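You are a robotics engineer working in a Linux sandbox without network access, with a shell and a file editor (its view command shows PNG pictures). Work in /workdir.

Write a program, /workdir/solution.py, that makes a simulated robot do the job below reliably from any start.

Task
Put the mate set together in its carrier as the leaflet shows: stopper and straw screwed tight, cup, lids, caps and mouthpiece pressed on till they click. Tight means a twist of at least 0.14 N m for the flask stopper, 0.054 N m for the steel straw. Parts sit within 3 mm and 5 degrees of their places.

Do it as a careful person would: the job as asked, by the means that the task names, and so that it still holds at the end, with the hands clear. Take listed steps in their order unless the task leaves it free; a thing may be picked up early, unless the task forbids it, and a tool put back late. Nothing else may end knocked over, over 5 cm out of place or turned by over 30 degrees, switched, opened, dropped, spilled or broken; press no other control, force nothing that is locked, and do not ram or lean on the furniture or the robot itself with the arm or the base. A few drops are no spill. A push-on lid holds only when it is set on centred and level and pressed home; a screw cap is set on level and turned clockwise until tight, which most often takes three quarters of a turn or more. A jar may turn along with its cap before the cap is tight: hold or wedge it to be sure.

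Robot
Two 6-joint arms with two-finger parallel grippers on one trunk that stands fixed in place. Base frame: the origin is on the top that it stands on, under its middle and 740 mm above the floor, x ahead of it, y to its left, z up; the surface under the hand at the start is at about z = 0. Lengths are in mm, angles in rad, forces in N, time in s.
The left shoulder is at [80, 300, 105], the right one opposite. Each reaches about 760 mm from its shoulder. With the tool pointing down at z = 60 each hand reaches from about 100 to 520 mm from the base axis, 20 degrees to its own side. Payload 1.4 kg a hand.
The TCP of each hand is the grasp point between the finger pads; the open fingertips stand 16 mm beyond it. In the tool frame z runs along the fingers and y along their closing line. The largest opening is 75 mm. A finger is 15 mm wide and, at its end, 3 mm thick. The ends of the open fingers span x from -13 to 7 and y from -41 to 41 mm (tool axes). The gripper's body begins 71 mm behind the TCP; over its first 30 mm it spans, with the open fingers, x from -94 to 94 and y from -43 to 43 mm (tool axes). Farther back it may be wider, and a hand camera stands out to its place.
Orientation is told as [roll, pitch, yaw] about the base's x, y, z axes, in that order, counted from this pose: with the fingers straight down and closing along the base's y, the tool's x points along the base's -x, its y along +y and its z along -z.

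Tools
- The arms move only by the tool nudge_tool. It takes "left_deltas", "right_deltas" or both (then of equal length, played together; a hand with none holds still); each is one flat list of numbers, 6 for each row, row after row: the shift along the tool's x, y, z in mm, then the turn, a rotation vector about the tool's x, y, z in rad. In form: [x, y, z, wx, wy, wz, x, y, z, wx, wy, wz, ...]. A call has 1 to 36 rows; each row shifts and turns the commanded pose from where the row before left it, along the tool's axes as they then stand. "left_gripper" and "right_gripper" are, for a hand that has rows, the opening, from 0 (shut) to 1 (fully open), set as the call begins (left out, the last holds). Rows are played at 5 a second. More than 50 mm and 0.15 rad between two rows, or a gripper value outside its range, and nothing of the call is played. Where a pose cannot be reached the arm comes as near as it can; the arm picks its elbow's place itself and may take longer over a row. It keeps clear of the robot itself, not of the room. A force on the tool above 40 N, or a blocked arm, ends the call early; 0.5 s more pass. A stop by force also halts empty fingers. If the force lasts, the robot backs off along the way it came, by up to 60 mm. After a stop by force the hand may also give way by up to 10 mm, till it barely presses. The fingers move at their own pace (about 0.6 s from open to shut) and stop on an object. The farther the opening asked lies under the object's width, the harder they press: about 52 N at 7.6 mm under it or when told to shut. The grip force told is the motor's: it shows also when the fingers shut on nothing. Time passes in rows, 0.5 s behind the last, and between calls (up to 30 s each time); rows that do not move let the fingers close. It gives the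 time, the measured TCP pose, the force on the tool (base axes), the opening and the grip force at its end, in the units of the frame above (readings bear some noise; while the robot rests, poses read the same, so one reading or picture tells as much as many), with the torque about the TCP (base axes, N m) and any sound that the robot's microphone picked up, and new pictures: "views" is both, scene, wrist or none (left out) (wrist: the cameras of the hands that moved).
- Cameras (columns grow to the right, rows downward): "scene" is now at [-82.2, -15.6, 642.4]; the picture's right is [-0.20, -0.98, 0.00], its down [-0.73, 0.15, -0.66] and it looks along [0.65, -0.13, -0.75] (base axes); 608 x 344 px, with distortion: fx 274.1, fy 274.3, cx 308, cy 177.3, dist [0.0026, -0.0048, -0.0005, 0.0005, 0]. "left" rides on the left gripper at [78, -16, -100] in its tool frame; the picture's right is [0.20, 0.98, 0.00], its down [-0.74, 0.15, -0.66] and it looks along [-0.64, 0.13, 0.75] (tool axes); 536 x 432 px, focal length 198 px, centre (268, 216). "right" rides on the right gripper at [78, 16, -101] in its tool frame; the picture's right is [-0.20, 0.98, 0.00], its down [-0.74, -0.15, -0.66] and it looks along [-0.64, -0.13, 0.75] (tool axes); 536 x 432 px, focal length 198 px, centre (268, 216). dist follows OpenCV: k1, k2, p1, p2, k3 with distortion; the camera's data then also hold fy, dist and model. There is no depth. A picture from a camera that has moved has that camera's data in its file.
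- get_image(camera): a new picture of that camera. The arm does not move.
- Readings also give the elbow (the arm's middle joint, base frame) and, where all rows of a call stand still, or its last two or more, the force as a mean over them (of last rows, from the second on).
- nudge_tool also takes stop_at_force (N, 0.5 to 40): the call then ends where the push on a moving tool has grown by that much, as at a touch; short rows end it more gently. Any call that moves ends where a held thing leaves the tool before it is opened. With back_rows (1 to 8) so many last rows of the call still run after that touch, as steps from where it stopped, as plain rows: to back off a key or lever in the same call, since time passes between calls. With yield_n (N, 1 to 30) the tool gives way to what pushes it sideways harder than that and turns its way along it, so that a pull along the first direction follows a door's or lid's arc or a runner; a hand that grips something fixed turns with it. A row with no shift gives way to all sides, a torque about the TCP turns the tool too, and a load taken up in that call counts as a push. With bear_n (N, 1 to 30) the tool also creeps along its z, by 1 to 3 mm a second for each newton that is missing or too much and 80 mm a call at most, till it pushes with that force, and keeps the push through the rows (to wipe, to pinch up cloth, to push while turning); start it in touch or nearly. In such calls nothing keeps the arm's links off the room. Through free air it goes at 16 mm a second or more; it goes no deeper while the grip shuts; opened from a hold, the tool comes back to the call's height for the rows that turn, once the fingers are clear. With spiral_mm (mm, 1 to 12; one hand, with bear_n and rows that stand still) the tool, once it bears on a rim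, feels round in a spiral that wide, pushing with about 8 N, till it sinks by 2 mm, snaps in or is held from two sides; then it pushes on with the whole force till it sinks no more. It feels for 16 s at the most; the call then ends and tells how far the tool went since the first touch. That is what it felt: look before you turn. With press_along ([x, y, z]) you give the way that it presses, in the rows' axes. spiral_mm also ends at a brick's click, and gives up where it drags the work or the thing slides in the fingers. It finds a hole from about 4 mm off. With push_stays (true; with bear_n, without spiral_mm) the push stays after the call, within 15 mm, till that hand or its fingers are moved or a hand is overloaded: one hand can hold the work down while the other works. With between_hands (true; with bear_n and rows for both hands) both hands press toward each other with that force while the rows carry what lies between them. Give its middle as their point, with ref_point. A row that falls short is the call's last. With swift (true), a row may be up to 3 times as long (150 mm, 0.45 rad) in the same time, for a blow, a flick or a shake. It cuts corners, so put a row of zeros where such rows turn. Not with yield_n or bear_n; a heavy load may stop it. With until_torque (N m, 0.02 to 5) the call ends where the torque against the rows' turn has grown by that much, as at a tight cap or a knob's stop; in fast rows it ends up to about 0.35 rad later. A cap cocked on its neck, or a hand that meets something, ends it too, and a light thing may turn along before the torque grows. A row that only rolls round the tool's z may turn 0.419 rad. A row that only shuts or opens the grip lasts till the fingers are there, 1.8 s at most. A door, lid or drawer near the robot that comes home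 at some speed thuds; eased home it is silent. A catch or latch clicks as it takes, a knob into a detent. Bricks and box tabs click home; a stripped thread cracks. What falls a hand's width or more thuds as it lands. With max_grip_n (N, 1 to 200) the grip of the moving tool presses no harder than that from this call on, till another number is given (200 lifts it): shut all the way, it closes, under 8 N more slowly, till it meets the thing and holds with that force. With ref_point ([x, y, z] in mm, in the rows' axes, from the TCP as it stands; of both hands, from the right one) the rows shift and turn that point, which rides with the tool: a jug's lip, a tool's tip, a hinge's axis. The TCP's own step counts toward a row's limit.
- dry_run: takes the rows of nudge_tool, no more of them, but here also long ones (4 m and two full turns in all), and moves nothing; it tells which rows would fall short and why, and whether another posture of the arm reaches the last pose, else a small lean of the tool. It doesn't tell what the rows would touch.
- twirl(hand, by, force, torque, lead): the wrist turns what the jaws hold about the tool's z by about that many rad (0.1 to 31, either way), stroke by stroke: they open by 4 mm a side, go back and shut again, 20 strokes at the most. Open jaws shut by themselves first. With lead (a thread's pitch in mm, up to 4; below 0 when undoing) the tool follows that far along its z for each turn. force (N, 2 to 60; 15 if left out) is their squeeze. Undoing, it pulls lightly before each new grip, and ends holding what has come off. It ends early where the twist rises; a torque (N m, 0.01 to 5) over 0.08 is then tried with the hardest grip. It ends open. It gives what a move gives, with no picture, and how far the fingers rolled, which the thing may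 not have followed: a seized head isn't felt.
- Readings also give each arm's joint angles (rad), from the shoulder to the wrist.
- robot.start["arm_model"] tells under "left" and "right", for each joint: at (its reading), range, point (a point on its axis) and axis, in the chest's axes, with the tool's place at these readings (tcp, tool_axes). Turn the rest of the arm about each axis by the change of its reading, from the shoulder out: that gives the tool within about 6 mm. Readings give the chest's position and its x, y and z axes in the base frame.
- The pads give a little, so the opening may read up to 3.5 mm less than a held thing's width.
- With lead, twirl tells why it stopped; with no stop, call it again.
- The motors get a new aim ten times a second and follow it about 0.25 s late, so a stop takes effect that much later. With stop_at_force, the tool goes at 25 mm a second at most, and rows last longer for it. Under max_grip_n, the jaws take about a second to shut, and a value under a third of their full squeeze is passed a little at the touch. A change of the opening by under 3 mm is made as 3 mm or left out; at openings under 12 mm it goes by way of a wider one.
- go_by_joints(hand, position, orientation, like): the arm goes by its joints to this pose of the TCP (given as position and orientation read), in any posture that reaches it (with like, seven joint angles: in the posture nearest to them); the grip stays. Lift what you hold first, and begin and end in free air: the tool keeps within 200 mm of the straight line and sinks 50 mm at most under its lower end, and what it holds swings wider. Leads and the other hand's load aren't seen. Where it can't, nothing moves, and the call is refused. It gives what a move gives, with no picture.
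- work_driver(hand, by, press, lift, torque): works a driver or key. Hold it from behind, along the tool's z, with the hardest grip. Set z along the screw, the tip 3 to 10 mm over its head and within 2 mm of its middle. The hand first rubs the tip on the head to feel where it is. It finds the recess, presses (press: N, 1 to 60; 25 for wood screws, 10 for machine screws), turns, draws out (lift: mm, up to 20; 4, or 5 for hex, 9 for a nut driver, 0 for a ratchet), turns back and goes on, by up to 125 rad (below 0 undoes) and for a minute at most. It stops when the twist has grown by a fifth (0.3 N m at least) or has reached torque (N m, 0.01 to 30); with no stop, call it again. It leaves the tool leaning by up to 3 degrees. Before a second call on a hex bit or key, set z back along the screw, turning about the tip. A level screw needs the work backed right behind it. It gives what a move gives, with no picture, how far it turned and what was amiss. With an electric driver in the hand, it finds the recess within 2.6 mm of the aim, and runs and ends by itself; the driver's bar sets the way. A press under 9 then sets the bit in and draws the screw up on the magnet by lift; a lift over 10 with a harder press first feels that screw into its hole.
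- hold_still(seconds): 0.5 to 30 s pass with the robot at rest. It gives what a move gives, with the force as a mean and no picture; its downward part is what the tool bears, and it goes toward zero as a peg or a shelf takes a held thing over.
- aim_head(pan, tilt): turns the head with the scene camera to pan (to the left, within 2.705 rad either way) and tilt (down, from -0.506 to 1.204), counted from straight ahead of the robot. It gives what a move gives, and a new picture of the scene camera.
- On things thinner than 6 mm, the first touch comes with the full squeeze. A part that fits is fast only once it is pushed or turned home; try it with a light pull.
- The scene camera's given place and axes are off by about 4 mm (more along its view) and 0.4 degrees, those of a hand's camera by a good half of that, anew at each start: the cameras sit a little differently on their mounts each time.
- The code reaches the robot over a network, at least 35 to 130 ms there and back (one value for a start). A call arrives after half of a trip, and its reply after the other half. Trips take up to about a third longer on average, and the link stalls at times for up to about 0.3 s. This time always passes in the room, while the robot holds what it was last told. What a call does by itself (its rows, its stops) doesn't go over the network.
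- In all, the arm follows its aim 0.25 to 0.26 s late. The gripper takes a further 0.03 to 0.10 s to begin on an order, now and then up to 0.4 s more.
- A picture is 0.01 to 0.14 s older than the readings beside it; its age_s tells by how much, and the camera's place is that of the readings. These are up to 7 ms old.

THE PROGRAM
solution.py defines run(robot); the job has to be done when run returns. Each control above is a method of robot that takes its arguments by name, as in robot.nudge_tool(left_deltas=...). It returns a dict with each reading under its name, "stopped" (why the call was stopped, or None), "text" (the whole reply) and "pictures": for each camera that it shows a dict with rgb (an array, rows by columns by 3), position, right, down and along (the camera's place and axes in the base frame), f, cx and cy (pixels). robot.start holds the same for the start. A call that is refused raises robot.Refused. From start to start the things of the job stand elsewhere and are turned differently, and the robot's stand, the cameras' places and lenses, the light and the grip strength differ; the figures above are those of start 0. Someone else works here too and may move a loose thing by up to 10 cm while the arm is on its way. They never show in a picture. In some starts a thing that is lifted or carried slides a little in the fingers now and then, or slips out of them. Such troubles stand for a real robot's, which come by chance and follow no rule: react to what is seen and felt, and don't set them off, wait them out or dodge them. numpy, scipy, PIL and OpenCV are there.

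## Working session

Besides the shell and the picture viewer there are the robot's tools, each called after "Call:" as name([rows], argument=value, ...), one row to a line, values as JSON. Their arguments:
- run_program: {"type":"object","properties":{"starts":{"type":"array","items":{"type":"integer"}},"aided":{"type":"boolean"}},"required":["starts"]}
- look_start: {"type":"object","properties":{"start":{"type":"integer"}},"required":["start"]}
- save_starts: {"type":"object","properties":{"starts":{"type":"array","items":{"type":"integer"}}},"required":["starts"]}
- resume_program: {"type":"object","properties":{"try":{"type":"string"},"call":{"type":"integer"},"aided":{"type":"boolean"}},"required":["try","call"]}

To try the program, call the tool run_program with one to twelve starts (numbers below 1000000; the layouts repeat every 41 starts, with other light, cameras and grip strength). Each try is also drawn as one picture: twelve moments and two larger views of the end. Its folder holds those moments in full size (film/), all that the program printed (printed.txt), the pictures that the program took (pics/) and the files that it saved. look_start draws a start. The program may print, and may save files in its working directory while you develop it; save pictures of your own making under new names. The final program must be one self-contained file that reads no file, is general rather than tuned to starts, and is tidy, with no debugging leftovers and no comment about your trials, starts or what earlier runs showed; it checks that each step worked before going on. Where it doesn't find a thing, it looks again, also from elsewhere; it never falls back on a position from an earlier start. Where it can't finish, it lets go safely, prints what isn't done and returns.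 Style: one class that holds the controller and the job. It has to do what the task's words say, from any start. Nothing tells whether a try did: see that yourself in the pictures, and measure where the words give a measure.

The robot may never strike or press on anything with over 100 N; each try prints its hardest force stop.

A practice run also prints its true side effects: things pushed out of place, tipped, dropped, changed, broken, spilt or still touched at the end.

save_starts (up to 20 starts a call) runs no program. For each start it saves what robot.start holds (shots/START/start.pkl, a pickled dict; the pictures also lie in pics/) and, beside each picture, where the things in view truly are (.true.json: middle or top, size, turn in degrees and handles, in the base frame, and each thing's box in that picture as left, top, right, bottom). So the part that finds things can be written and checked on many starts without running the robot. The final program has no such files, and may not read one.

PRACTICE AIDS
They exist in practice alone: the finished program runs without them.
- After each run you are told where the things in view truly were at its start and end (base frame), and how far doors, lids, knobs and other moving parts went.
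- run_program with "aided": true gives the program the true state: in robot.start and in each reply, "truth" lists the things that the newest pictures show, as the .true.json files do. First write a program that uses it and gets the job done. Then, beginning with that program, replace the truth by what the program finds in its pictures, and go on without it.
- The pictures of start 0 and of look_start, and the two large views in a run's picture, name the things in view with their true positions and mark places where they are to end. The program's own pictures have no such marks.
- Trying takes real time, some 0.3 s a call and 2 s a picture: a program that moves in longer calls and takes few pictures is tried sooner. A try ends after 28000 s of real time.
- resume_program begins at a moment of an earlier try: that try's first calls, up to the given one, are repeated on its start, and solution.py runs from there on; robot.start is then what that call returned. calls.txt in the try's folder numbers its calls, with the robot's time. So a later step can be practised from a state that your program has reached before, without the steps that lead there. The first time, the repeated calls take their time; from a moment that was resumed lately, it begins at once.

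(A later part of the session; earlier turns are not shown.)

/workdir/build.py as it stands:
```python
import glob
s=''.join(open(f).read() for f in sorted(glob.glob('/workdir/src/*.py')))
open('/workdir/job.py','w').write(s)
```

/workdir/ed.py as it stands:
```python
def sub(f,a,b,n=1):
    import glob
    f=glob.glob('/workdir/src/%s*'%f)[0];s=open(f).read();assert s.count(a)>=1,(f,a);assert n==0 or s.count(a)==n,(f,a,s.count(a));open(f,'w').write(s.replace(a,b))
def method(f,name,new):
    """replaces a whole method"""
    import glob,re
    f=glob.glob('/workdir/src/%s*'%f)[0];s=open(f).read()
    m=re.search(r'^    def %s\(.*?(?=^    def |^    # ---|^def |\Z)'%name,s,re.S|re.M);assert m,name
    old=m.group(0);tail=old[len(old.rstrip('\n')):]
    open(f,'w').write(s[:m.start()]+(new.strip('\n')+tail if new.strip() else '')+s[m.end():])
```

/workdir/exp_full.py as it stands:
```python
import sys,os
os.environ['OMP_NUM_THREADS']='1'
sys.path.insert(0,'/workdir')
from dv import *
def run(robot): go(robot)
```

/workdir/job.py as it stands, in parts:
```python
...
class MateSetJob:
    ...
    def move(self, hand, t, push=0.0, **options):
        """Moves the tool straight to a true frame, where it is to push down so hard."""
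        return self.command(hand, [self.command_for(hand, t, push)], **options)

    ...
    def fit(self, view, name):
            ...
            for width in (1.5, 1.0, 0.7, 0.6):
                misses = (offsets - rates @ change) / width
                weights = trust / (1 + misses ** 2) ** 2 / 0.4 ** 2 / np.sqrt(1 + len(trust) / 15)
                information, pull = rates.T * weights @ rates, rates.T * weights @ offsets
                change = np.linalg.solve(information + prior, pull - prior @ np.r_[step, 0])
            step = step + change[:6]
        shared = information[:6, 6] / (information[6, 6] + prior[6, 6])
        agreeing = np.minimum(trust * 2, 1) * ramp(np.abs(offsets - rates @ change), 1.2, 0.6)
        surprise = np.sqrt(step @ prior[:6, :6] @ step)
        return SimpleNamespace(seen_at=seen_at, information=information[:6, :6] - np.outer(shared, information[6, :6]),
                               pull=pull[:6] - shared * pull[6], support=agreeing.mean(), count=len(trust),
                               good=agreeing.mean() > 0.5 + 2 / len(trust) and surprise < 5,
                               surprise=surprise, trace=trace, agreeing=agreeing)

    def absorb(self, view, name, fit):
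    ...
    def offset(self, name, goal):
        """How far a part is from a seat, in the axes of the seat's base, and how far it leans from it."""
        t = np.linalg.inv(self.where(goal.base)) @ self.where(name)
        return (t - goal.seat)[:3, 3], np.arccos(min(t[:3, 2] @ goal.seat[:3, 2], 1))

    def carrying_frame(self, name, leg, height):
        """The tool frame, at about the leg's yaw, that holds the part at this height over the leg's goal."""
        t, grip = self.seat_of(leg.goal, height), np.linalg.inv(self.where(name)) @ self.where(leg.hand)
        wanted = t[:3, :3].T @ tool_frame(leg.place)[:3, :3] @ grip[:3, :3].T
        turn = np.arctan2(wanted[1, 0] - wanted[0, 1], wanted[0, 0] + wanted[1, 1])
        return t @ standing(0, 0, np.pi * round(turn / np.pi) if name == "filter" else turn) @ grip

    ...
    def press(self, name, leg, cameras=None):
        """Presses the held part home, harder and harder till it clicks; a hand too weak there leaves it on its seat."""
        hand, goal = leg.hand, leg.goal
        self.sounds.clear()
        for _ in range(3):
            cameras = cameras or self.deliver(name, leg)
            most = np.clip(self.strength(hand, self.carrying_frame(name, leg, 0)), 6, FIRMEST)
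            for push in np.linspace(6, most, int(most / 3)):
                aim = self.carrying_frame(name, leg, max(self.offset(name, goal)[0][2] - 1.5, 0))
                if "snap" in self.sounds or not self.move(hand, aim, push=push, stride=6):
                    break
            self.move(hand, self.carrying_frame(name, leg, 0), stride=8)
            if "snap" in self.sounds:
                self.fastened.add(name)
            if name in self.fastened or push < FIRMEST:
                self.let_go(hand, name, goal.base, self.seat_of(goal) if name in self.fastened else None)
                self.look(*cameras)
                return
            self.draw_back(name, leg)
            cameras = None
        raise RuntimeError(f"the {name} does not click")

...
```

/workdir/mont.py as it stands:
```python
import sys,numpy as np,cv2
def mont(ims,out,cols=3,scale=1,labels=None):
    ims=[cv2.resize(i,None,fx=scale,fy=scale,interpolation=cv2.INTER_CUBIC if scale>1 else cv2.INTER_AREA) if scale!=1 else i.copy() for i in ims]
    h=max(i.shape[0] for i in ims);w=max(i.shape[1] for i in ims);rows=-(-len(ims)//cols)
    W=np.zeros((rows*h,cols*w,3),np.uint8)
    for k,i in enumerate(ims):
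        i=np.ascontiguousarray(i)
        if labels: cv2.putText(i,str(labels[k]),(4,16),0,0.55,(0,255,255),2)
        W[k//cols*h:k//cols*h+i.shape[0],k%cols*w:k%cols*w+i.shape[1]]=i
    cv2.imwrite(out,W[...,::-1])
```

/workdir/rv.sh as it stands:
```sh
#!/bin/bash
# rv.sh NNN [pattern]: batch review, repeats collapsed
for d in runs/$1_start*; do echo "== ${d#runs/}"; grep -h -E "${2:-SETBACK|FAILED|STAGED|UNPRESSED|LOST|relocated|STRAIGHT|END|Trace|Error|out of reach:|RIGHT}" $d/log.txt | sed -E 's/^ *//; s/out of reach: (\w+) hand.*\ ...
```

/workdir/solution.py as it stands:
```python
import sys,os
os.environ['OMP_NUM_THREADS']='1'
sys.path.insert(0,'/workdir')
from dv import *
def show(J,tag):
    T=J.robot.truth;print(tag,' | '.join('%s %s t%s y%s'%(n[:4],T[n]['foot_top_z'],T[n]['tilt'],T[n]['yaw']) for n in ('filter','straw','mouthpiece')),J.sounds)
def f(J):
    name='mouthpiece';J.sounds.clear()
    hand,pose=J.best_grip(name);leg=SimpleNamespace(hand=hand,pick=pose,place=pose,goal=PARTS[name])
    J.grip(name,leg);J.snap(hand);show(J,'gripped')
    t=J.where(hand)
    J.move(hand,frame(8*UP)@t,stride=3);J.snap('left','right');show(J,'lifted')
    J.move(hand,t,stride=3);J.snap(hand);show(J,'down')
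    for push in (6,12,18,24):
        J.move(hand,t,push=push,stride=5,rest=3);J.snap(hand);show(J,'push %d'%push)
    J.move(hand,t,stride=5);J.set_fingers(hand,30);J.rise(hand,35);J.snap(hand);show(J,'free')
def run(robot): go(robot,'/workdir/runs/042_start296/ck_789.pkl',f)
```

```bash
cd /workdir; python - <<'EOF'
from ed import *
sub('60','''                aim = self.carrying_frame(name, leg, max(self.offset(name, goal)[0][2] - 1.5, 0))
                if "snap" in self.sounds or not self.move(hand, aim, push=push, stride=6):
''','''                clicked = "snap" in self.sounds
                aim = self.carrying_frame(name, leg, max(self.offset(name, goal)[0][2] - 1.5, 0))
                if not self.move(hand, aim, push=push, stride=6) or clicked:
''')
sub('60','''        """Presses the held part home, harder and harder till it clicks; a hand too weak there leaves it on its seat."""
''','''        """Presses the held part home, harder and harder till it clicks, and once more.

        A hand that is too weak there leaves the part on its seat.
        """
''')
EOF
python build.py; python vz.py 042_start289 648 660 "steel cup" 4 60
```

```text
(no output)
```

View /workdir/v/a.png

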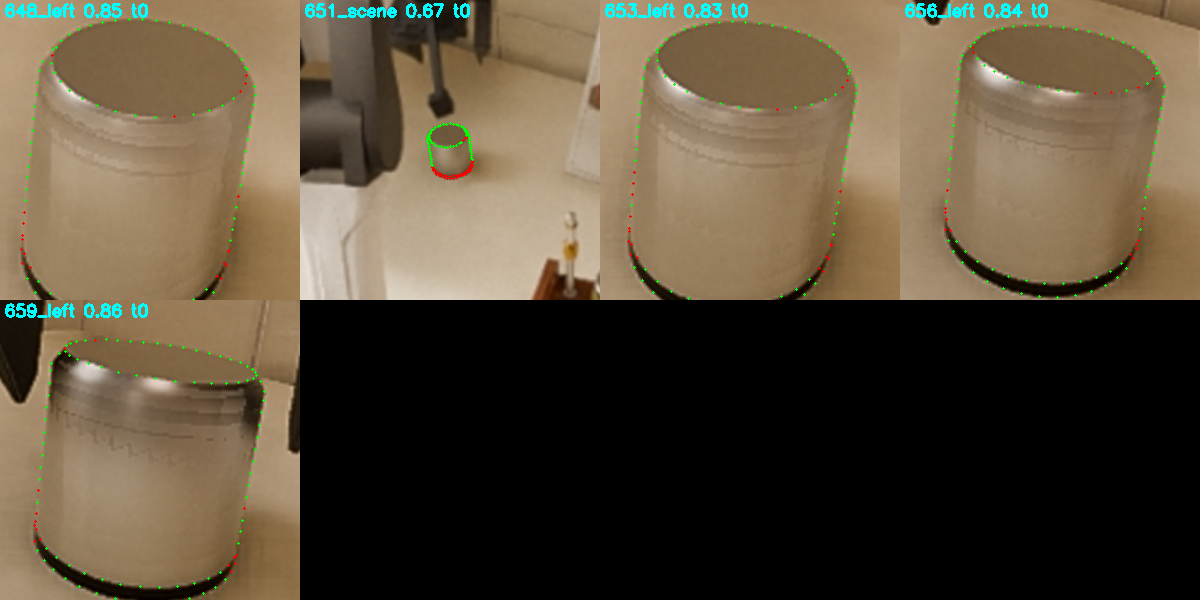

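```bash
cd /workdir; cat > fs.py <<'EOF'
import glob,re,collections,sys
C=collections.Counter();N=collections.Counter();ex=[]
for f in glob.glob('runs/0[34]*/fits.txt'):
    for l in open(f):
        n,cam,*rest=l.rstrip('\n').split(' ',2)
        F=re.findall(r' ?([a-z ]+):(\d+)/([\d.]+)/([\d.]+)(!?)',rest[0] if rest else '')
        for k,(name,c,s,u,bad) in enumerate(F):
            c,s,u=int(c),float(s),float(u)
            if bad: continue
            b=('<25' if c<25 else '<50' if c<50 else '>=50');N[b]+=1
            if u>3:
                C[b,name.strip()]+=1
                later=[(int(x[1]),float(x[2])) for x in F[k+1:]]
                m=sum(a*b for a,b in later)/max(sum(a for a,b in later),1)
                if later and m<.5: ex.append((f.split('/')[1],n,cam,name,c,s,u,round(m,2),len(later)))
print(N);print(sorted(C.items()));print(len(ex))
for e in ex[:25]: print(e)
EOF
python fs.py
```

```text
Counter({'>=50': 37981, '<50': 16215, '<25': 5822})
[(('<25', 'carrier'), 3), (('<25', 'green cap'), 2), (('<25', 'holder'), 2), (('<25', 'leaflet'), 11), (('<25', 'steel cup'), 1), (('<25', 'stopper'), 1), (('<25', 'sugar tin'), 1), (('<25', 'yerba tin'), 1), (('<50', 'carrier'), 10), (('<50', 'filter'), 1), (('<50', 'flask'), 2), (('<50', 'green cap'), 40), (('<50', 'green lid'), 1), (('<50', 'holder'), 5), (('<50', 'leaflet'), 32), (('<50', 'mate cup'), 3), (('<50', 'mouthpiece'), 13), (('<50', 'steel cup'), 4), (('<50', 'stopper'), 2), (('<50', 'sugar tin'), 3), (('<50', 'yellow cap'), 8), (('<50', 'yerba tin'), 1), (('>=50', 'carrier'), 97), (('>=50', 'filter'), 3), (('>=50', 'flask'), 23), (('>=50', 'green lid'), 27), (('>=50', 'holder'), 33), (('>=50', 'leaflet'), 45), (('>=50', 'mate cup'), 11), (('>=50', 'steel cup'), 21), (('>=50', 'stopper'), 12), (('>=50',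 'straw'), 6), (('>=50', 'sugar tin'), 6), (('>=50', 'yellow lid'), 9), (('>=50', 'yerba tin'), 20)]
9
('042_start289', '648', 'left', 'leaflet', 21, 0.71, 4.2, 0.19, 1)
('042_start289', '653', 'left', 'leaflet', 22, 0.69, 3.6, 0.31, 1)
('038_start108', '16', 'left', 'yerba tin', 186, 0.57, 4.8, 0.19, 1)
('036_start97', '874', 'left', 'green cap', 39, 0.96, 3.2, 0.44, 1)
('036_start89', '206', 'right', 'green cap', 39, 0.94, 3.8, 0.32, 1)
('036_start89', '223', 'right', 'green cap', 39, 0.97, 4.1, 0.33, 1)
('036_start89', '230', 'right', 'green cap', 41, 0.89, 3.6, 0.31, 1)
('038_start104', '469', 'right', 'steel cup', 17, 0.74, 3.6, 0.36, 1)
('038_start103', '1300', 'left', 'carrier', 13, 1.0, 3.4, 0.46, 3)
```

```bash
cd /workdir; python - <<'EOF'
from ed import *
sub('50','''        surprise = np.sqrt(step @ prior[:6, :6] @ step)
        return SimpleNamespace(seen_at=seen_at, information=information[:6, :6] - np.outer(shared, information[6, :6]),
                               pull=pull[:6] - shared * pull[6], support=agreeing.mean(), count=len(trust),
                               good=agreeing.mean() > 0.5 + 2 / len(trust) and surprise < 5,
                               surprise=surprise, trace=trace, agreeing=agreeing)
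''','''        surprise, support, count = np.sqrt(step @ prior[:6, :6] @ step), agreeing.mean(), len(trust)
        return SimpleNamespace(seen_at=seen_at, information=information[:6, :6] - np.outer(shared, information[6, :6]),
                               pull=pull[:6] - shared * pull[6], support=support, count=count,
                               good=support > 0.5 + 2 / count and surprise < min(2 + count / 15, 5),
                               surprise=surprise, trace=trace, agreeing=agreeing)
''')
EOF
python build.py; python mock.py smoke | cut -c1-120 | tail -2; python mock.py 3 | cut -c1-200; cp exp_full.py solution.py; rm -rf runs/036* runs/037* runs/039*
```

```text
    12 identify flask 1 views [(67, 0, 0), (25, 90, 17), (-1, 90, -71)]  

3 The mate set is put together.
    sti:R5/13 yti:L2/11 ffl:L6/14 ffi:R3/13 mcu:L3/14 sst:R4/13 (r2.0) sst:R6/13 (l1.6h) yli:R4/13 gli:L2/10 scu:L6/8 mmo:R4/13 yca:R2/14 gca:R4/13 272 2653 calls 10s
```

Call:
run_program(starts=[301,302,303,304,305,306,307,308,309,310,311,312], aided=true)

```text
start 301: the program ran to its end; ended at 1964 s after 852 calls; force stops 0; side effects: none; picture: runs/044_start301/film.png
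truly, at the start (base frame, mm): mate carrier middle [257.0, 10.0, 37.0], turned -7.0 degrees; red flask middle [428.0, 316.0, 93.0], turned 109.0 degrees; yerba tin middle [302.0, 343.0, 50.0], turned 23.0 degrees; wooden mate cup middle [542.0, -443.0, 44.0], turned -142.0 degrees; straw filter middle [406.0, -416.0, 26.0], turned 112.0 degrees; flask stopper middle [496.0, 161.0, 16.0], turned 164.0 degrees; steel flask cup middle [296.0, 236.0, 27.0], turned -143.0 degrees; green pouring lid middle [246.0, 485.0, 21.0], turned 107.0 degrees; green spout cap middle [454.0, 235.0, 9.0], turned -38.0 degrees; yellow pouring lid middle [491.0, -155.0, 21.0], turned 3.0 degrees; yellow spout cap middle [201.0, -249.0, 9.0], turned -26.0 degrees; steel straw middle [475.0, -280.0, 72.0], turned -76.0 degrees; blue mouthpiece middle [488.0, -329.0, 42.0], turned -76.0 degrees; straw holder middle [475.0, -280.0, 20.0], turned 14.0 degrees; leaflet middle [661.0, 19.0, 133.0], turned -90.0 degrees
truly, at the end (base frame, mm): mate carrier middle [257.0, 10.0, 37.0], turned -7.0 degrees; red flask middle [133.0, 25.0, 107.0], turned 27.0 degrees; yerba tin middle [210.0, 16.0, 64.0], turned -49.0 degrees; sugar tin middle [281.0, 8.0, 53.0], turned 55.0 degrees; wooden mate cup middle [349.0, -1.0, 58.0], turned -102.0 degrees; steel flask cup middle [133.0, 25.0, 198.0], turned 146.0 degrees; green pouring lid middle [210.0, 16.0, 128.0], turned 10.0 degrees; green spout cap middle [210.0, 16.0, 145.0], turned -148.0 degrees; yellow pouring lid middle [281.0, 8.0, 106.0], turned 3.0 degrees; yellow spout cap middle [281.0, 8.0, 123.0], turned 53.0 degrees; steel straw middle [402.0, -6.0, 122.0], turned -5.0 degrees; blue mouthpiece middle [402.0, -7.0, 185.0], turned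 -31.0 degrees
The mate set is put together.

start 302: the program ran to its end; ended at 1873 s after 814 calls; force stops 0; side effects: none; picture: runs/044_start302/film.png
truly, at the start (base frame, mm): mate carrier middle [291.0, 29.0, 37.0], turned -82.0 degrees; red flask middle [453.0, 94.0, 93.0], turned 62.0 degrees; yerba tin middle [468.0, 398.0, 50.0], turned -57.0 degrees; sugar tin middle [633.0, -425.0, 39.0], turned 151.0 degrees; wooden mate cup middle [513.0, -320.0, 44.0], turned -174.0 degrees; straw filter middle [259.0, -337.0, 26.0], turned 94.0 degrees; flask stopper middle [405.0, 295.0, 16.0], turned -149.0 degrees; steel flask cup middle [426.0, -69.0, 27.0], turned -97.0 degrees; green pouring lid middle [259.0, 330.0, 21.0], turned 155.0 degrees; green spout cap middle [475.0, 195.0, 9.0], turned 18.0 degrees; yellow pouring lid middle [526.0, -27.0, 21.0], turned 105.0 degrees; yellow spout cap middle [504.0, -427.0, 9.0], turned -151.0 degrees; steel straw middle [403.0, -297.0, 72.0], turned -74.0 degrees; blue mouthpiece middle [415.0, -345.0, 42.0], turned -75.0 degrees; straw holder middle [402.0, -297.0, 20.0], turned 15.0 degrees; leaflet middle [681.0, 35.0, 133.0], turned -90.0 degrees
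truly, at the end (base frame, mm): mate carrier middle [291.0, 29.0, 37.0], turned -82.0 degrees; red flask middle [272.0, 150.0, 107.0], turned 45.0 degrees; yerba tin middle [283.0, 75.0, 64.0], turned -116.0 degrees; sugar tin middle [294.0, 4.0, 53.0], turned -157.0 degrees; wooden mate cup middle [303.0, -63.0, 58.0], turned -139.0 degrees; straw filter middle [312.0, -116.0, 40.0], turned 97.0 degrees; steel flask cup middle [272.0, 150.0, 198.0], turned -63.0 degrees; green pouring lid middle [283.0, 75.0, 128.0], turned 78.0 degrees; green spout cap middle [283.0, 75.0, 145.0], turned -25.0 degrees; yellow pouring lid middle [294.0, 4.0, 106.0], turned 116.0 degrees; yellow spout cap middle [294.0, 4.0, 123.0], turned -84.0 degrees; steel straw middle [312.0, -116.0, 122.0], turned -29.0 degrees; blue mouthpiece middle [311.0, -116.0, 185.0], turned -32.0 degrees
The mate set is put together.

start 303: the program ran to its end; ended at 1919 s after 836 calls; force stops 0; side effects: none; picture: runs/044_start303/film.png
truly, at the start (base frame, mm): mate carrier middle [202.0, 40.0, 37.0], turned -87.0 degrees; red flask middle [418.0, 436.0, 93.0], turned 22.0 degrees; yerba tin middle [198.0, 602.0, 50.0], turned -179.0 degrees; sugar tin middle [288.0, -281.0, 39.0], turned -60.0 degrees; wooden mate cup middle [381.0, 5.0, 44.0], turned 99.0 degrees; straw filter middle [570.0, -201.0, 26.0], turned 97.0 degrees; flask stopper middle [450.0, 128.0, 16.0], turned -157.0 degrees; steel flask cup middle [242.0, 508.0, 27.0], turned -162.0 degrees; green pouring lid middle [412.0, 534.0, 21.0], turned -86.0 degrees; green spout cap middle [372.0, 263.0, 9.0], turned 35.0 degrees; yellow pouring lid middle [513.0, -153.0, 21.0], turned -86.0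 degrees; yellow spout cap middle [459.0, -245.0, 9.0], turned -170.0 degrees; steel straw middle [348.0, -122.0, 72.0], turned -95.0 degrees; blue mouthpiece middle [343.0, -172.0, 42.0], turned -95.0 degrees; straw holder middle [348.0, -122.0, 20.0], turned -5.0 degrees; leaflet middle [609.0, 161.0, 133.0], turned -91.0 degrees
truly, at the end (base frame, mm): mate carrier middle [202.0, 40.0, 37.0], turned -87.0 degrees; red flask middle [196.0, 164.0, 107.0], turned -26.0 degrees; yerba tin middle [200.0, 86.0, 64.0], turned 60.0 degrees; sugar tin middle [203.0, 16.0, 53.0], turned 12.0 degrees; wooden mate cup middle [209.0, -52.0, 58.0], turned 72.0 degrees; straw filter middle [211.0, -105.0, 40.0], turned 91.0 degrees; steel flask cup middle [196.0, 164.0, 198.0], turned 105.0 degrees; green pouring lid middle [200.0, 86.0, 128.0], turned -175.0 degrees; green spout cap middle [200.0, 86.0, 145.0], turned -14.0 degrees; yellow pouring lid middle [203.0, 16.0, 106.0], turned -39.0 degrees; yellow spout cap middle [203.0, 16.0, 123.0], turned -113.0 degrees; steel straw middle [211.0, -105.0, 122.0], turned -54.0 degrees; blue mouthpiece middle [211.0, -105.0, 185.0], turned -67.0 degrees
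The mate set is put together.

start 304: the program ran to its end; ended at 2069 s after 882 calls; force stops 0; side effects: none; picture: runs/044_start304/film.png
truly, at the start (base frame, mm): mate carrier middle [205.0, -50.0, 37.0], turned 84.0 degrees; red flask middle [340.0, 28.0, 93.0], turned -16.0 degrees; yerba tin middle [412.0, 397.0, 50.0], turned 136.0 degrees; sugar tin middle [231.0, -493.0, 39.0], turned 0.0 degrees; wooden mate cup middle [172.0, -339.0, 44.0], turned -38.0 degrees; straw filter middle [372.0, -553.0, 26.0], turned 33.0 degrees; flask stopper middle [373.0, -153.0, 16.0], turned 73.0 degrees; steel flask cup middle [342.0, -307.0, 27.0], turned 11.0 degrees; green pouring lid middle [408.0, 240.0, 21.0], turned 12.0 degrees; green spout cap middle [455.0, 90.0, 9.0], turned 62.0 degrees; yellow pouring lid middle [345.0, -492.0, 21.0], turned -93.0 degrees; yellow spout cap middle [540.0, -516.0, 9.0], turned 70.0 degrees; steel straw middle [466.0, -366.0, 72.0], turned -81.0 degrees; blue mouthpiece middle [474.0, -416.0, 42.0], turned -81.0 degrees; straw holder middle [466.0, -366.0, 20.0], turned 9.0 degrees
truly, at the end (base frame, mm): mate carrier middle [205.0, -50.0, 37.0], turned 84.0 degrees; red flask middle [191.0, -173.0, 107.0], turned -50.0 degrees; yerba tin middle [200.0, -95.0, 64.0], turned 49.0 degrees; sugar tin middle [208.0, -26.0, 53.0], turned 109.0 degrees; wooden mate cup middle [216.0, 41.0, 58.0], turned 93.0 degrees; straw filter middle [222.0, 95.0, 40.0], turned 82.0 degrees; steel flask cup middle [191.0, -173.0, 198.0], turned 13.0 degrees; green pouring lid middle [200.0, -95.0, 128.0], turned -61.0 degrees; green spout cap middle [200.0, -95.0, 145.0], turned 8.0 degrees; yellow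 pouring lid middle [208.0, -26.0, 106.0], turned 3.0 degrees; yellow spout cap middle [208.0, -26.0, 123.0], turned 156.0 degrees; steel straw middle [222.0, 95.0, 122.0], turned 29.0 degrees; blue mouthpiece middle [222.0, 95.0, 185.0], turned 2.0 degrees
Setback: no way to bring the mate cup to its place.
The mate set is put together.

start 305: the program ran to its end; ended at 1980 s after 872 calls; force stops 0; side effects: none; picture: runs/044_start305/film.png
truly, at the start (base frame, mm): mate carrier middle [309.0, 3.0, 37.0], turned -162.0 degrees; red flask middle [247.0, 164.0, 93.0], turned 134.0 degrees; yerba tin middle [522.0, 467.0, 50.0], turned -87.0 degrees; sugar tin middle [422.0, -354.0, 39.0], turned 155.0 degrees; wooden mate cup middle [405.0, 243.0, 44.0], turned -7.0 degrees; straw filter middle [474.0, -293.0, 26.0], turned 106.0 degrees; steel flask cup middle [263.0, 378.0, 27.0], turned 81.0 degrees; green pouring lid middle [439.0, 376.0, 21.0], turned -22.0 degrees; green spout cap middle [306.0, 487.0, 9.0], turned 106.0 degrees; yellow pouring lid middle [260.0, -167.0, 21.0], turned -124.0 degrees; steel straw middle [405.0, -200.0, 72.0], turned -83.0 degrees; blue mouthpiece middle [411.0, -250.0, 42.0], turned -83.0 degrees; straw holder middle [405.0, -200.0, 20.0], turned 7.0 degrees; leaflet middle [623.0, 6.0, 133.0], turned -87.0 degrees
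truly, at the end (base frame, mm): mate carrier middle [309.0, 4.0, 37.0], turned -162.0 degrees; red flask middle [427.0, 43.0, 107.0], turned 108.0 degrees; yerba tin middle [351.0, 18.0, 64.0], turned -139.0 degrees; sugar tin middle [287.0, -4.0, 53.0], turned -144.0 degrees; wooden mate cup middle [221.0, -24.0, 58.0], turned -15.0 degrees; straw filter middle [170.0, -41.0, 40.0], turned -162.0 degrees; steel flask cup middle [427.0, 43.0, 198.0], turned 2.0 degrees; green pouring lid middle [351.0, 18.0, 128.0], turned -31.0 degrees; green spout cap middle [351.0, 18.0, 145.0], turned 59.0 degrees; yellow pouring lid middle [287.0, -4.0, 106.0], turned -105.0 degrees; yellow spout cap middle [287.0, -4.0, 123.0], turned -44.0 degrees; steel straw middle [170.0, -41.0, 122.0], turned -10.0 degrees; blue mouthpiece middle [170.0, -41.0, 185.0], turned -25.0 degrees
The mate set is put together.

start 306: the program ran to its end; ended at 2179 s after 954 calls; force stops 0; side effects: none; picture: runs/044_start306/film.png
truly, at the start (base frame, mm): mate carrier middle [217.0, -138.0, 37.0], turned 88.0 degrees; red flask middle [559.0, 242.0, 93.0], turned -133.0 degrees; yerba tin middle [447.0, 207.0, 50.0], turned -111.0 degrees; sugar tin middle [216.0, -449.0, 39.0], turned 128.0 degrees; wooden mate cup middle [607.0, -403.0, 44.0], turned 41.0 degrees; straw filter middle [450.0, -120.0, 26.0], turned 111.0 degrees; flask stopper middle [219.0, 346.0, 16.0], turned 38.0 degrees; steel flask cup middle [363.0, 108.0, 27.0], turned -145.0 degrees; green pouring lid middle [243.0, 245.0, 21.0], turned -145.0 degrees; green spout cap middle [519.0, -111.0, 9.0], turned 0.0 degrees; yellow pouring lid middle [626.0, -527.0, 21.0], turned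 156.0 degrees; yellow spout cap middle [368.0, -426.0, 9.0], turned 60.0 degrees; steel straw middle [469.0, -334.0, 72.0], turned -83.0 degrees; blue mouthpiece middle [476.0, -384.0, 42.0], turned -83.0 degrees; straw holder middle [469.0, -334.0, 20.0], turned 7.0 degrees
truly, at the end (base frame, mm): mate carrier middle [217.0, -138.0, 37.0], turned 88.0 degrees; red flask middle [213.0, -263.0, 107.0], turned 152.0 degrees; yerba tin middle [215.0, -184.0, 64.0], turned -171.0 degrees; sugar tin middle [216.0, -114.0, 53.0], turned -116.0 degrees; wooden mate cup middle [220.0, -45.0, 58.0], turned 86.0 degrees; straw filter middle [221.0, 8.0, 40.0], turned 87.0 degrees; steel flask cup middle [213.0, -263.0, 198.0], turned 151.0 degrees; green pouring lid middle [215.0, -184.0, 128.0], turned 125.0 degrees; green spout cap middle [215.0, -184.0, 145.0], turned -29.0 degrees; yellow pouring lid middle [216.0, -114.0, 106.0], turned 180.0 degrees; yellow spout cap middle [216.0, -114.0, 123.0], turned 131.0 degrees; steel straw middle [221.0, 8.0, 122.0], turned 17.0 degrees; blue mouthpiece middle [221.0, 8.0, 185.0], turned -9.0 degrees
The mate set is put together.

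start 307: the program ran to its end; ended at 2432 s after 1063 calls; force stops 0; side effects: none; picture: runs/044_start307/film.png
truly, at the start (base frame, mm): mate carrier middle [328.0, -151.0, 37.0], turned 86.0 degrees; red flask middle [606.0, 134.0, 93.0], turned 12.0 degrees; yerba tin middle [307.0, 100.0, 50.0], turned 77.0 degrees; sugar tin middle [232.0, -461.0, 39.0], turned 39.0 degrees; wooden mate cup middle [364.0, -414.0, 44.0], turned 4.0 degrees; straw filter middle [369.0, -567.0, 26.0], turned 98.0 degrees; flask stopper middle [442.0, -96.0, 16.0], turned 114.0 degrees; steel flask cup middle [443.0, 187.0, 27.0], turned 121.0 degrees; green pouring lid middle [468.0, 70.0, 21.0], turned -80.0 degrees; green spout cap middle [567.0, 265.0, 9.0], turned -46.0 degrees; yellow pouring lid middle [644.0, -515.0, 21.0], turned -45.0 degrees; yellow spout cap middle [487.0, -337.0, 9.0], turned 113.0 degrees; steel straw middle [442.0, -454.0, 72.0], turned -90.0 degrees; blue mouthpiece middle [442.0, -504.0, 42.0], turned -90.0 degrees; straw holder middle [442.0, -454.0, 20.0], turned 0.0 degrees
truly, at the end (base frame, mm): mate carrier middle [328.0, -151.0, 37.0], turned 86.0 degrees; red flask middle [319.0, -275.0, 107.0], turned -59.0 degrees; yerba tin middle [324.0, -197.0, 64.0], turned 50.0 degrees; sugar tin middle [330.0, -127.0, 53.0], turned 114.0 degrees; wooden mate cup middle [335.0, -60.0, 58.0], turned 73.0 degrees; straw filter middle [338.0, -5.0, 40.0], turned -95.0 degrees; steel flask cup middle [319.0, -275.0, 198.0], turned 74.0 degrees; green pouring lid middle [324.0, -197.0, 128.0], turned -113.0 degrees; green spout cap middle [324.0, -197.0, 145.0], turned -105.0 degrees; yellow pouring lid middle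 [330.0, -127.0, 106.0], turned 30.0 degrees; yellow spout cap middle [330.0, -127.0, 123.0], turned 150.0 degrees; steel straw middle [338.0, -5.0, 122.0], turned 0.0 degrees; blue mouthpiece middle [338.0, -5.0, 185.0], turned -15.0 degrees
Setback: a thing was moved.
Setback: the filter does not sit in its place.
The mate set is put together.

start 308: the program ran to its end; ended at 1841 s after 789 calls; force stops 0; side effects: none; picture: runs/044_start308/film.png
truly, at the start (base frame, mm): mate carrier middle [197.0, 21.0, 37.0], turned -104.0 degrees; red flask middle [569.0, 506.0, 93.0], turned 21.0 degrees; yerba tin middle [457.0, 134.0, 50.0], turned 89.0 degrees; sugar tin middle [385.0, -324.0, 39.0], turned -77.0 degrees; wooden mate cup middle [469.0, -37.0, 44.0], turned -115.0 degrees; straw filter middle [304.0, -235.0, 26.0], turned -16.0 degrees; flask stopper middle [429.0, 521.0, 16.0], turned -129.0 degrees; steel flask cup middle [335.0, 300.0, 27.0], turned 20.0 degrees; green pouring lid middle [502.0, 378.0, 21.0], turned 121.0 degrees; green spout cap middle [279.0, 402.0, 9.0], turned 109.0 degrees; yellow pouring lid middle [379.0, 141.0, 21.0], turned 119.0 degrees; yellow spout cap middle [479.0, -347.0, 9.0], turned -167.0 degrees; steel straw middle [373.0, -135.0, 72.0], turned -80.0 degrees; blue mouthpiece middle [381.0, -185.0, 42.0], turned -80.0 degrees; straw holder middle [372.0, -135.0, 20.0], turned 10.0 degrees; leaflet middle [673.0, 164.0, 133.0], turned -91.0 degrees
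truly, at the end (base frame, mm): mate carrier middle [197.0, 21.0, 37.0], turned -104.0 degrees; red flask middle [226.0, 142.0, 107.0], turned -28.0 degrees; yerba tin middle [207.0, 66.0, 64.0], turned 55.0 degrees; sugar tin middle [191.0, -3.0, 53.0], turned -7.0 degrees; wooden mate cup middle [176.0, -69.0, 58.0], turned -84.0 degrees; straw filter middle [162.0, -121.0, 40.0], turned 74.0 degrees; steel flask cup middle [226.0, 142.0, 198.0], turned -23.0 degrees; green pouring lid middle [207.0, 66.0, 128.0], turned 32.0 degrees; green spout cap middle [207.0, 66.0, 145.0], turned 5.0 degrees; yellow pouring lid middle [191.0, -3.0, 106.0], turned 90.0 degrees; yellow spout cap middle [191.0, -3.0, 123.0], turned -94.0 degrees; steel straw middle [162.0, -121.0, 122.0], turned -28.0 degrees; blue mouthpiece middle [162.0, -121.0, 185.0], turned -40.0 degrees
Setback: the stopper is not where it was.
The mate set is put together.

start 309: the program ran to its end; ended at 1944 s after 835 calls; force stops 0; side effects: none; picture: runs/044_start309/film.png
truly, at the start (base frame, mm): mate carrier middle [269.0, 65.0, 37.0], turned -103.0 degrees; red flask middle [340.0, 385.0, 93.0], turned 160.0 degrees; yerba tin middle [536.0, 374.0, 50.0], turned -118.0 degrees; sugar tin middle [493.0, -408.0, 39.0], turned 67.0 degrees; wooden mate cup middle [421.0, -37.0, 44.0], turned -66.0 degrees; straw filter middle [421.0, 29.0, 26.0], turned 73.0 degrees; flask stopper middle [385.0, 513.0, 16.0], turned -116.0 degrees; steel flask cup middle [448.0, 137.0, 27.0], turned -98.0 degrees; green pouring lid middle [679.0, 468.0, 21.0], turned -64.0 degrees; green spout cap middle [404.0, 230.0, 9.0], turned 6.0 degrees; yellow pouring lid middle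 [347.0, -253.0, 21.0], turned -35.0 degrees; yellow spout cap middle [201.0, -175.0, 9.0], turned -88.0 degrees; steel straw middle [464.0, -201.0, 72.0], turned -119.0 degrees; blue mouthpiece middle [440.0, -245.0, 42.0], turned -119.0 degrees; straw holder middle [464.0, -201.0, 20.0], turned -29.0 degrees; leaflet middle [666.0, 48.0, 133.0], turned -92.0 degrees
truly, at the end (base frame, mm): mate carrier middle [269.0, 65.0, 37.0], turned -103.0 degrees; red flask middle [296.0, 186.0, 107.0], turned 111.0 degrees; yerba tin middle [279.0, 110.0, 64.0], turned -168.0 degrees; sugar tin middle [263.0, 41.0, 53.0], turned 140.0 degrees; wooden mate cup middle [248.0, -26.0, 58.0], turned -50.0 degrees; straw filter middle [235.0, -77.0, 40.0], turned 74.0 degrees; steel flask cup middle [296.0, 186.0, 198.0], turned -42.0 degrees; green pouring lid middle [279.0, 110.0, 128.0], turned -52.0 degrees; green spout cap middle [279.0, 110.0, 145.0], turned -35.0 degrees; yellow pouring lid middle [263.0, 41.0, 106.0], turned 14.0 degrees; yellow spout cap middle [263.0, 41.0, 123.0], turned -78.0 degrees; steel straw middle [235.0, -77.0, 122.0], turned -60.0 degrees; blue mouthpiece middle [235.0, -77.0, 185.0], turned -76.0 degrees
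The mate set is put together.

start 310: the program ran to its end; ended at 2008 s after 897 calls; force stops 0; side effects: none; picture: runs/044_start310/film.png
truly, at the start (base frame, mm): mate carrier middle [212.0, -311.0, 37.0], turned -86.0 degrees; red flask middle [514.0, -140.0, 93.0], turned 108.0 degrees; yerba tin middle [500.0, 179.0, 50.0], turned 50.0 degrees; sugar tin middle [398.0, -463.0, 39.0], turned -84.0 degrees; wooden mate cup middle [346.0, -225.0, 44.0], turned 99.0 degrees; straw filter middle [548.0, -611.0, 26.0], turned 20.0 degrees; flask stopper middle [344.0, -348.0, 16.0], turned 91.0 degrees; steel flask cup middle [352.0, -117.0, 27.0], turned 69.0 degrees; green pouring lid middle [521.0, 46.0, 21.0], turned -126.0 degrees; green spout cap middle [272.0, -83.0, 9.0], turned 129.0 degrees; yellow pouring lid middle [540.0, -720.0, 21.0], turned -138.0 degrees; yellow spout cap middle [465.0, -558.0, 9.0], turned 47.0 degrees; steel straw middle [479.0, -420.0, 72.0], turned -89.0 degrees; blue mouthpiece middle [480.0, -470.0, 42.0], turned -89.0 degrees; straw holder middle [479.0, -420.0, 20.0], turned 1.0 degrees
truly, at the end (base frame, mm): mate carrier middle [212.0, -311.0, 37.0], turned -86.0 degrees; red flask middle [203.0, -188.0, 107.0], turned 82.0 degrees; yerba tin middle [208.0, -265.0, 64.0], turned -10.0 degrees; sugar tin middle [214.0, -335.0, 53.0], turned -117.0 degrees; wooden mate cup middle [218.0, -404.0, 58.0], turned -18.0 degrees; straw filter middle [222.0, -457.0, 40.0], turned 93.0 degrees; steel flask cup middle [203.0, -188.0, 198.0], turned 51.0 degrees; green pouring lid middle [208.0, -265.0, 128.0], turned -144.0 degrees; green spout cap middle [208.0, -265.0, 145.0], turned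 -160.0 degrees; yellow pouring lid middle [214.0, -335.0, 106.0], turned -145.0 degrees; yellow spout cap middle [214.0, -335.0, 123.0], turned 67.0 degrees; steel straw middle [222.0, -457.0, 122.0], turned -107.0 degrees; blue mouthpiece middle [222.0, -457.0, 185.0], turned -111.0 degrees
The mate set is put together.

start 311: the program ran to its end; ended at 2587 s after 1082 calls; force stops 0; side effects: none; picture: runs/044_start311/film.png
truly, at the start (base frame, mm): mate carrier middle [261.0, -81.0, 37.0], turned 99.0 degrees; red flask middle [610.0, 137.0, 31.0], turned -112.0 degrees; yerba tin middle [418.0, 61.0, 50.0], turned 92.0 degrees; sugar tin middle [209.0, -522.0, 39.0], turned 43.0 degrees; wooden mate cup middle [418.0, -491.0, 44.0], turned -170.0 degrees; straw filter middle [518.0, -463.0, 26.0], turned -177.0 degrees; flask stopper middle [376.0, 197.0, 16.0], turned 121.0 degrees; steel flask cup middle [464.0, -143.0, 27.0], turned -73.0 degrees; green pouring lid middle [495.0, -44.0, 21.0], turned -16.0 degrees; green spout cap middle [401.0, -61.0, 9.0], turned -173.0 degrees; yellow pouring lid middle [544.0, -578.0, 21.0], turned 136.0 degrees; yellow spout cap middle [346.0, -312.0, 9.0], turned -80.0 degrees; steel straw middle [468.0, -326.0, 72.0], turned -110.0 degrees; blue mouthpiece middle [451.0, -373.0, 42.0], turned -110.0 degrees; straw holder middle [468.0, -326.0, 20.0], turned -20.0 degrees
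truly, at the end (base frame, mm): mate carrier middle [261.0, -81.0, 37.0], turned 99.0 degrees; red flask middle [280.0, -204.0, 107.0], turned 26.0 degrees; yerba tin middle [268.0, -126.0, 64.0], turned 62.0 degrees; sugar tin middle [256.0, -58.0, 53.0], turned 149.0 degrees; wooden mate cup middle [247.0, 9.0, 58.0], turned -71.0 degrees; straw filter middle [238.0, 63.0, 40.0], turned -81.0 degrees; steel flask cup middle [280.0, -204.0, 198.0], turned -36.0 degrees; green pouring lid middle [268.0, -126.0, 128.0], turned -41.0 degrees; green spout cap middle [268.0, -126.0, 145.0], turned -178.0 degrees; yellow pouring lid middle [256.0, -58.0, 106.0], turned -120.0 degrees; yellow spout cap middle [256.0, -58.0, 123.0], turned -39.0 degrees; steel straw middle [238.0, 63.0, 122.0], turned -21.0 degrees; blue mouthpiece middle [238.0, 63.0, 185.0], turned -37.0 degrees
Setback: a thing was moved.
Setback: the flask is not where it was.
Setback: no way to bring the flask to its place.
Setback: no way to bring the flask to its place.
Setback: no way to bring the flask to its place.
Setback: no way to bring the flask to its place.
Setback: no way to bring the flask to its place.
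The mate set is put together.

start 312: the program ran to its end; ended at 2784 s after 1150 calls; force stops 1, the hardest at 40 N; side effects: none; picture: runs/044_start312/film.png
truly, at the start (base frame, mm): mate carrier middle [271.0, -66.0, 37.0], turned 100.0 degrees; red flask middle [645.0, 270.0, 93.0], turned -60.0 degrees; yerba tin middle [601.0, 431.0, 50.0], turned 138.0 degrees; sugar tin middle [554.0, -505.0, 39.0], turned -83.0 degrees; wooden mate cup middle [420.0, -87.0, 44.0], turned 95.0 degrees; straw filter middle [398.0, -480.0, 26.0], turned 97.0 degrees; flask stopper middle [395.0, -1.0, 16.0], turned 68.0 degrees; steel flask cup middle [239.0, 191.0, 27.0], turned -172.0 degrees; green pouring lid middle [497.0, 426.0, 21.0], turned -99.0 degrees; green spout cap middle [348.0, 288.0, 9.0], turned -27.0 degrees; yellow pouring lid middle [440.0, -202.0, 21.0], turned -139.0 degrees; yellow spout cap middle [536.0, -406.0, 9.0], turned 150.0 degrees; steel straw middle [421.0, -374.0, 72.0], turned -73.0 degrees; blue mouthpiece middle [436.0, -422.0, 42.0], turned -73.0 degrees; straw holder middle [421.0, -374.0, 20.0], turned 17.0 degrees; leaflet middle [632.0, -63.0, 133.0], turned -100.0 degrees
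truly, at the end (base frame, mm): mate carrier middle [271.0, -66.0, 37.0], turned 100.0 degrees; red flask middle [294.0, -188.0, 107.0], turned 74.0 degrees; yerba tin middle [279.0, -110.0, 64.0], turned 61.0 degrees; sugar tin middle [267.0, -41.0, 53.0], turned -139.0 degrees; wooden mate cup middle [255.0, 25.0, 58.0], turned -179.0 degrees; straw filter middle [245.0, 78.0, 40.0], turned 99.0 degrees; steel flask cup middle [294.0, -188.0, 198.0], turned -160.0 degrees; green pouring lid middle [279.0, -110.0, 128.0], turned -179.0 degrees; green spout cap middle [279.0, -110.0, 145.0], turned -89.0 degrees; yellow pouring lid middle [267.0, -41.0, 106.0], turned -114.0 degrees; yellow spout cap middle [267.0, -41.0, 123.0], turned -139.0 degrees; steel straw middle [245.0, 78.0, 122.0], turned 10.0 degrees; blue mouthpiece middle [245.0, 78.0, 185.0], turned 8.0 degrees
Setback: the sugar tin slipped out of the fingers.
Setback: the left hand was stopped on its way.
Setback: the left hand was stopped short of its place.
The mate set is put together.
```

```bash
cd /workdir; for s in 304 307 308 311 312; do H=22 W=170 ./rv.sh 044 "SETBACK|FAILED|STAGED|UNPRESSED|LOST|relocated|Trace|Error|out of reach:|BUG|SEARCH|identify|!! stopped.*force" | awk "/== 044_start$s/{f=1;print;next} /==/{f=0} f"; done
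```

```text
== 044_start304
27 SEARCH filter filter yaw 33 z 0 tilt 0 xy [372.0, -553.0]
197 SETBACK mate cup : no way to bring the mate cup to its place | 
== 044_start307
27 SEARCH filter filter yaw 98 z 0 tilt 0 xy [369.0, -567.0]
52 relocated steel cup by 13 steel cup yaw 121 z 0 tilt 0 xy [443.0, 187.0] [445.51 185.55]
52 SETBACK sugar tin : a thing was moved | 
310 SETBACK filter : the filter does not sit in its place | 
== 044_start308
27 SEARCH filter filter yaw -16 z 0 tilt 0 xy [304.0, -235.0]
365 SETBACK stopper : the stopper is not where it was | stopper:82 green lid:8 green cap:6 yellow cap:6 leaflet:9
369 relocated stopper by 90 stopper yaw -128 z 0 tilt 0 xy [499.0, 465.0] [504.   458.88]
== 044_start311
27 SEARCH filter filter yaw -177 z 0 tilt 0 xy [518.0, -463.0]
81 relocated flask by 46 flask yaw -112 z -13 tilt 92 xy [610.0, 137.0] [560.4 165.2]
81 SETBACK yerba tin : a thing was moved | flask:57
140 SEARCH flask flask yaw -112 z -13 tilt 92 xy [610.0, 137.0]
146 relocated flask by 16 flask yaw -112 z -13 tilt 92 xy [610.0, 137.0] [576.4 162. ]
148 SETBACK flask : the flask is not where it was | flask:42
155 SEARCH flask flask yaw -112 z -13 tilt 92 xy [610.0, 137.0]
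162 relocated flask by 16 flask yaw -112 z -13 tilt 92 xy [610.0, 137.0] [561.2 158.8]
162 relocated flask by 18 flask yaw -112 z -13 tilt 92 xy [610.0, 137.0] [544.15 163.01]
162 identify flask 3 views [(59, 90, -20), (-3, 90, 161), (-25, 90, -97)]  flask yaw -112 z -13 tilt 92 xy [610.0, 137.0]
162 SETBACK flask : no way to bring the flask to its place | flask:22
175 relocated flask by 1 flask yaw -112 z -13 tilt 92 xy [610.0, 137.0] [543.67 162.65]
175 identify flask 3 views [(36, 90, -20), (-30, 90, -4), (-48, 90, -102)]  flask yaw -112 z -13 tilt 92 xy [610.0, 137.0]
175 SETBACK flask : no way to bring the flask to its place | flask:21
187 relocated flask by 1 flask yaw -112 z -13 tilt 92 xy [610.0, 137.0] [543.83 162.61]
187 identify flask 3 views [(59, 90, -20), (-27, 90, 161), (-32, 90, -93)]  flask yaw -112 z -13 tilt 92 xy [610.0, 137.0]
199 identify flask 3 views [(61, 90, -20), (-21, 90, -99), (-48, 90, 161)]  flask yaw -112 z -13 tilt 92 xy [610.0, 137.0]
211 relocated flask by 0 flask yaw -112 z -13 tilt 92 xy [610.0, 137.0] [543.08 162.88]
211 identify flask 3 views [(54, 90, -20), (-26, 90, -99), (-29, 90, 161)]  flask yaw -112 z -13 tilt 92 xy [610.0, 137.0]
224 relocated flask by 160 flask yaw -112 z -13 tilt 92 xy [610.0, 137.0] [691.64 103.67]
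224 identify flask 3 views [(68, 90, 158), (41, 90, -21), (-23, 90, -106)]  flask yaw -112 z -13 tilt 92 xy [610.0, 137.0]
256 SEARCH flask flask yaw -90 z -11 tilt 90 xy [420.0, 264.0]
== 044_start312
27 SEARCH filter filter yaw 97 z 0 tilt 0 xy [398.0, -480.0]
48 LOST sugar tin sugar tin yaw -30 z -9 tilt 90 xy [516.0, -574.0]
48 SETBACK sugar tin : the sugar tin slipped out of the fingers | sugar tin:81
49 relocated sugar tin by 0 sugar tin yaw -30 z -9 tilt 90 xy [516.0, -574.0] [ 557.97 -504.24]
55 SEARCH sugar tin sugar tin yaw -30 z -9 tilt 90 xy [516.0, -574.0]
61 relocated sugar tin by 40 sugar tin yaw -30 z -9 tilt 90 xy [516.0, -574.0] [ 537.92 -538.87]
61 identify sugar tin 3 views [(155, 90, -120), (48, 90, 61), (-26, 90, 61)]  sugar tin yaw -30 z -9 tilt 90 xy [516.0, -574.0]
101 SEARCH sugar tin sugar tin yaw 22 z -9 tilt 90 xy [152.0, -44.0]
107 relocated sugar tin by 13 sugar tin yaw 22 z -9 tilt 90 xy [152.0, -44.0] [138.92  -7.13]
107 identify sugar tin 3 views [(164, 90, -68), (34, 90, 114), (-36, 90, 113)]  sugar tin yaw 22 z -9 tilt 90 xy [152.0, -44.0]
243 SETBACK flask : the left hand was stopped on its way | flask:125
244 relocated flask by 0 flask yaw -26 z -4 tilt 90 xy [199.0, 355.0] [286.22 447.01]
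250 SEARCH flask flask yaw -26 z -4 tilt 90 xy [199.0, 355.0]
253 relocated flask by 192 flask yaw -26 z -4 tilt 90 xy [199.0, 355.0] [168.97 294.8 ]
253 identify flask 1 views [(22, 90, 64), (-7, 90, 160), (-9, 90, 64)]  flask yaw -26 z -4 tilt 90 xy [199.0, 355.0]
298 !! stopped in row 7 (left hand): the force on the tool passed its limit at 40 N (the readings are from after the stop); the commanded pose is now the measured one
299 SETBACK flask : the left hand was stopped short of its place | 
302 FAILED set_down the left hand was stopped on its way
303 relocated flask by 0 flask yaw -105 z -1 tilt 90 xy [454.0, 166.0] [323.83 244.44]
309 SEARCH flask flask yaw -105 z -1 tilt 90 xy [454.0, 166.0]
315 relocated flask by 86 flask yaw -105 z -1 tilt 90 xy [454.0, 166.0] [386.87 186.45]
315 identify flask 3 views [(77, 90, -15), (-34, 90, 164), (-65, 90, -4)]  flask yaw -105 z -1 tilt 90 xy [454.0, 166.0]
```

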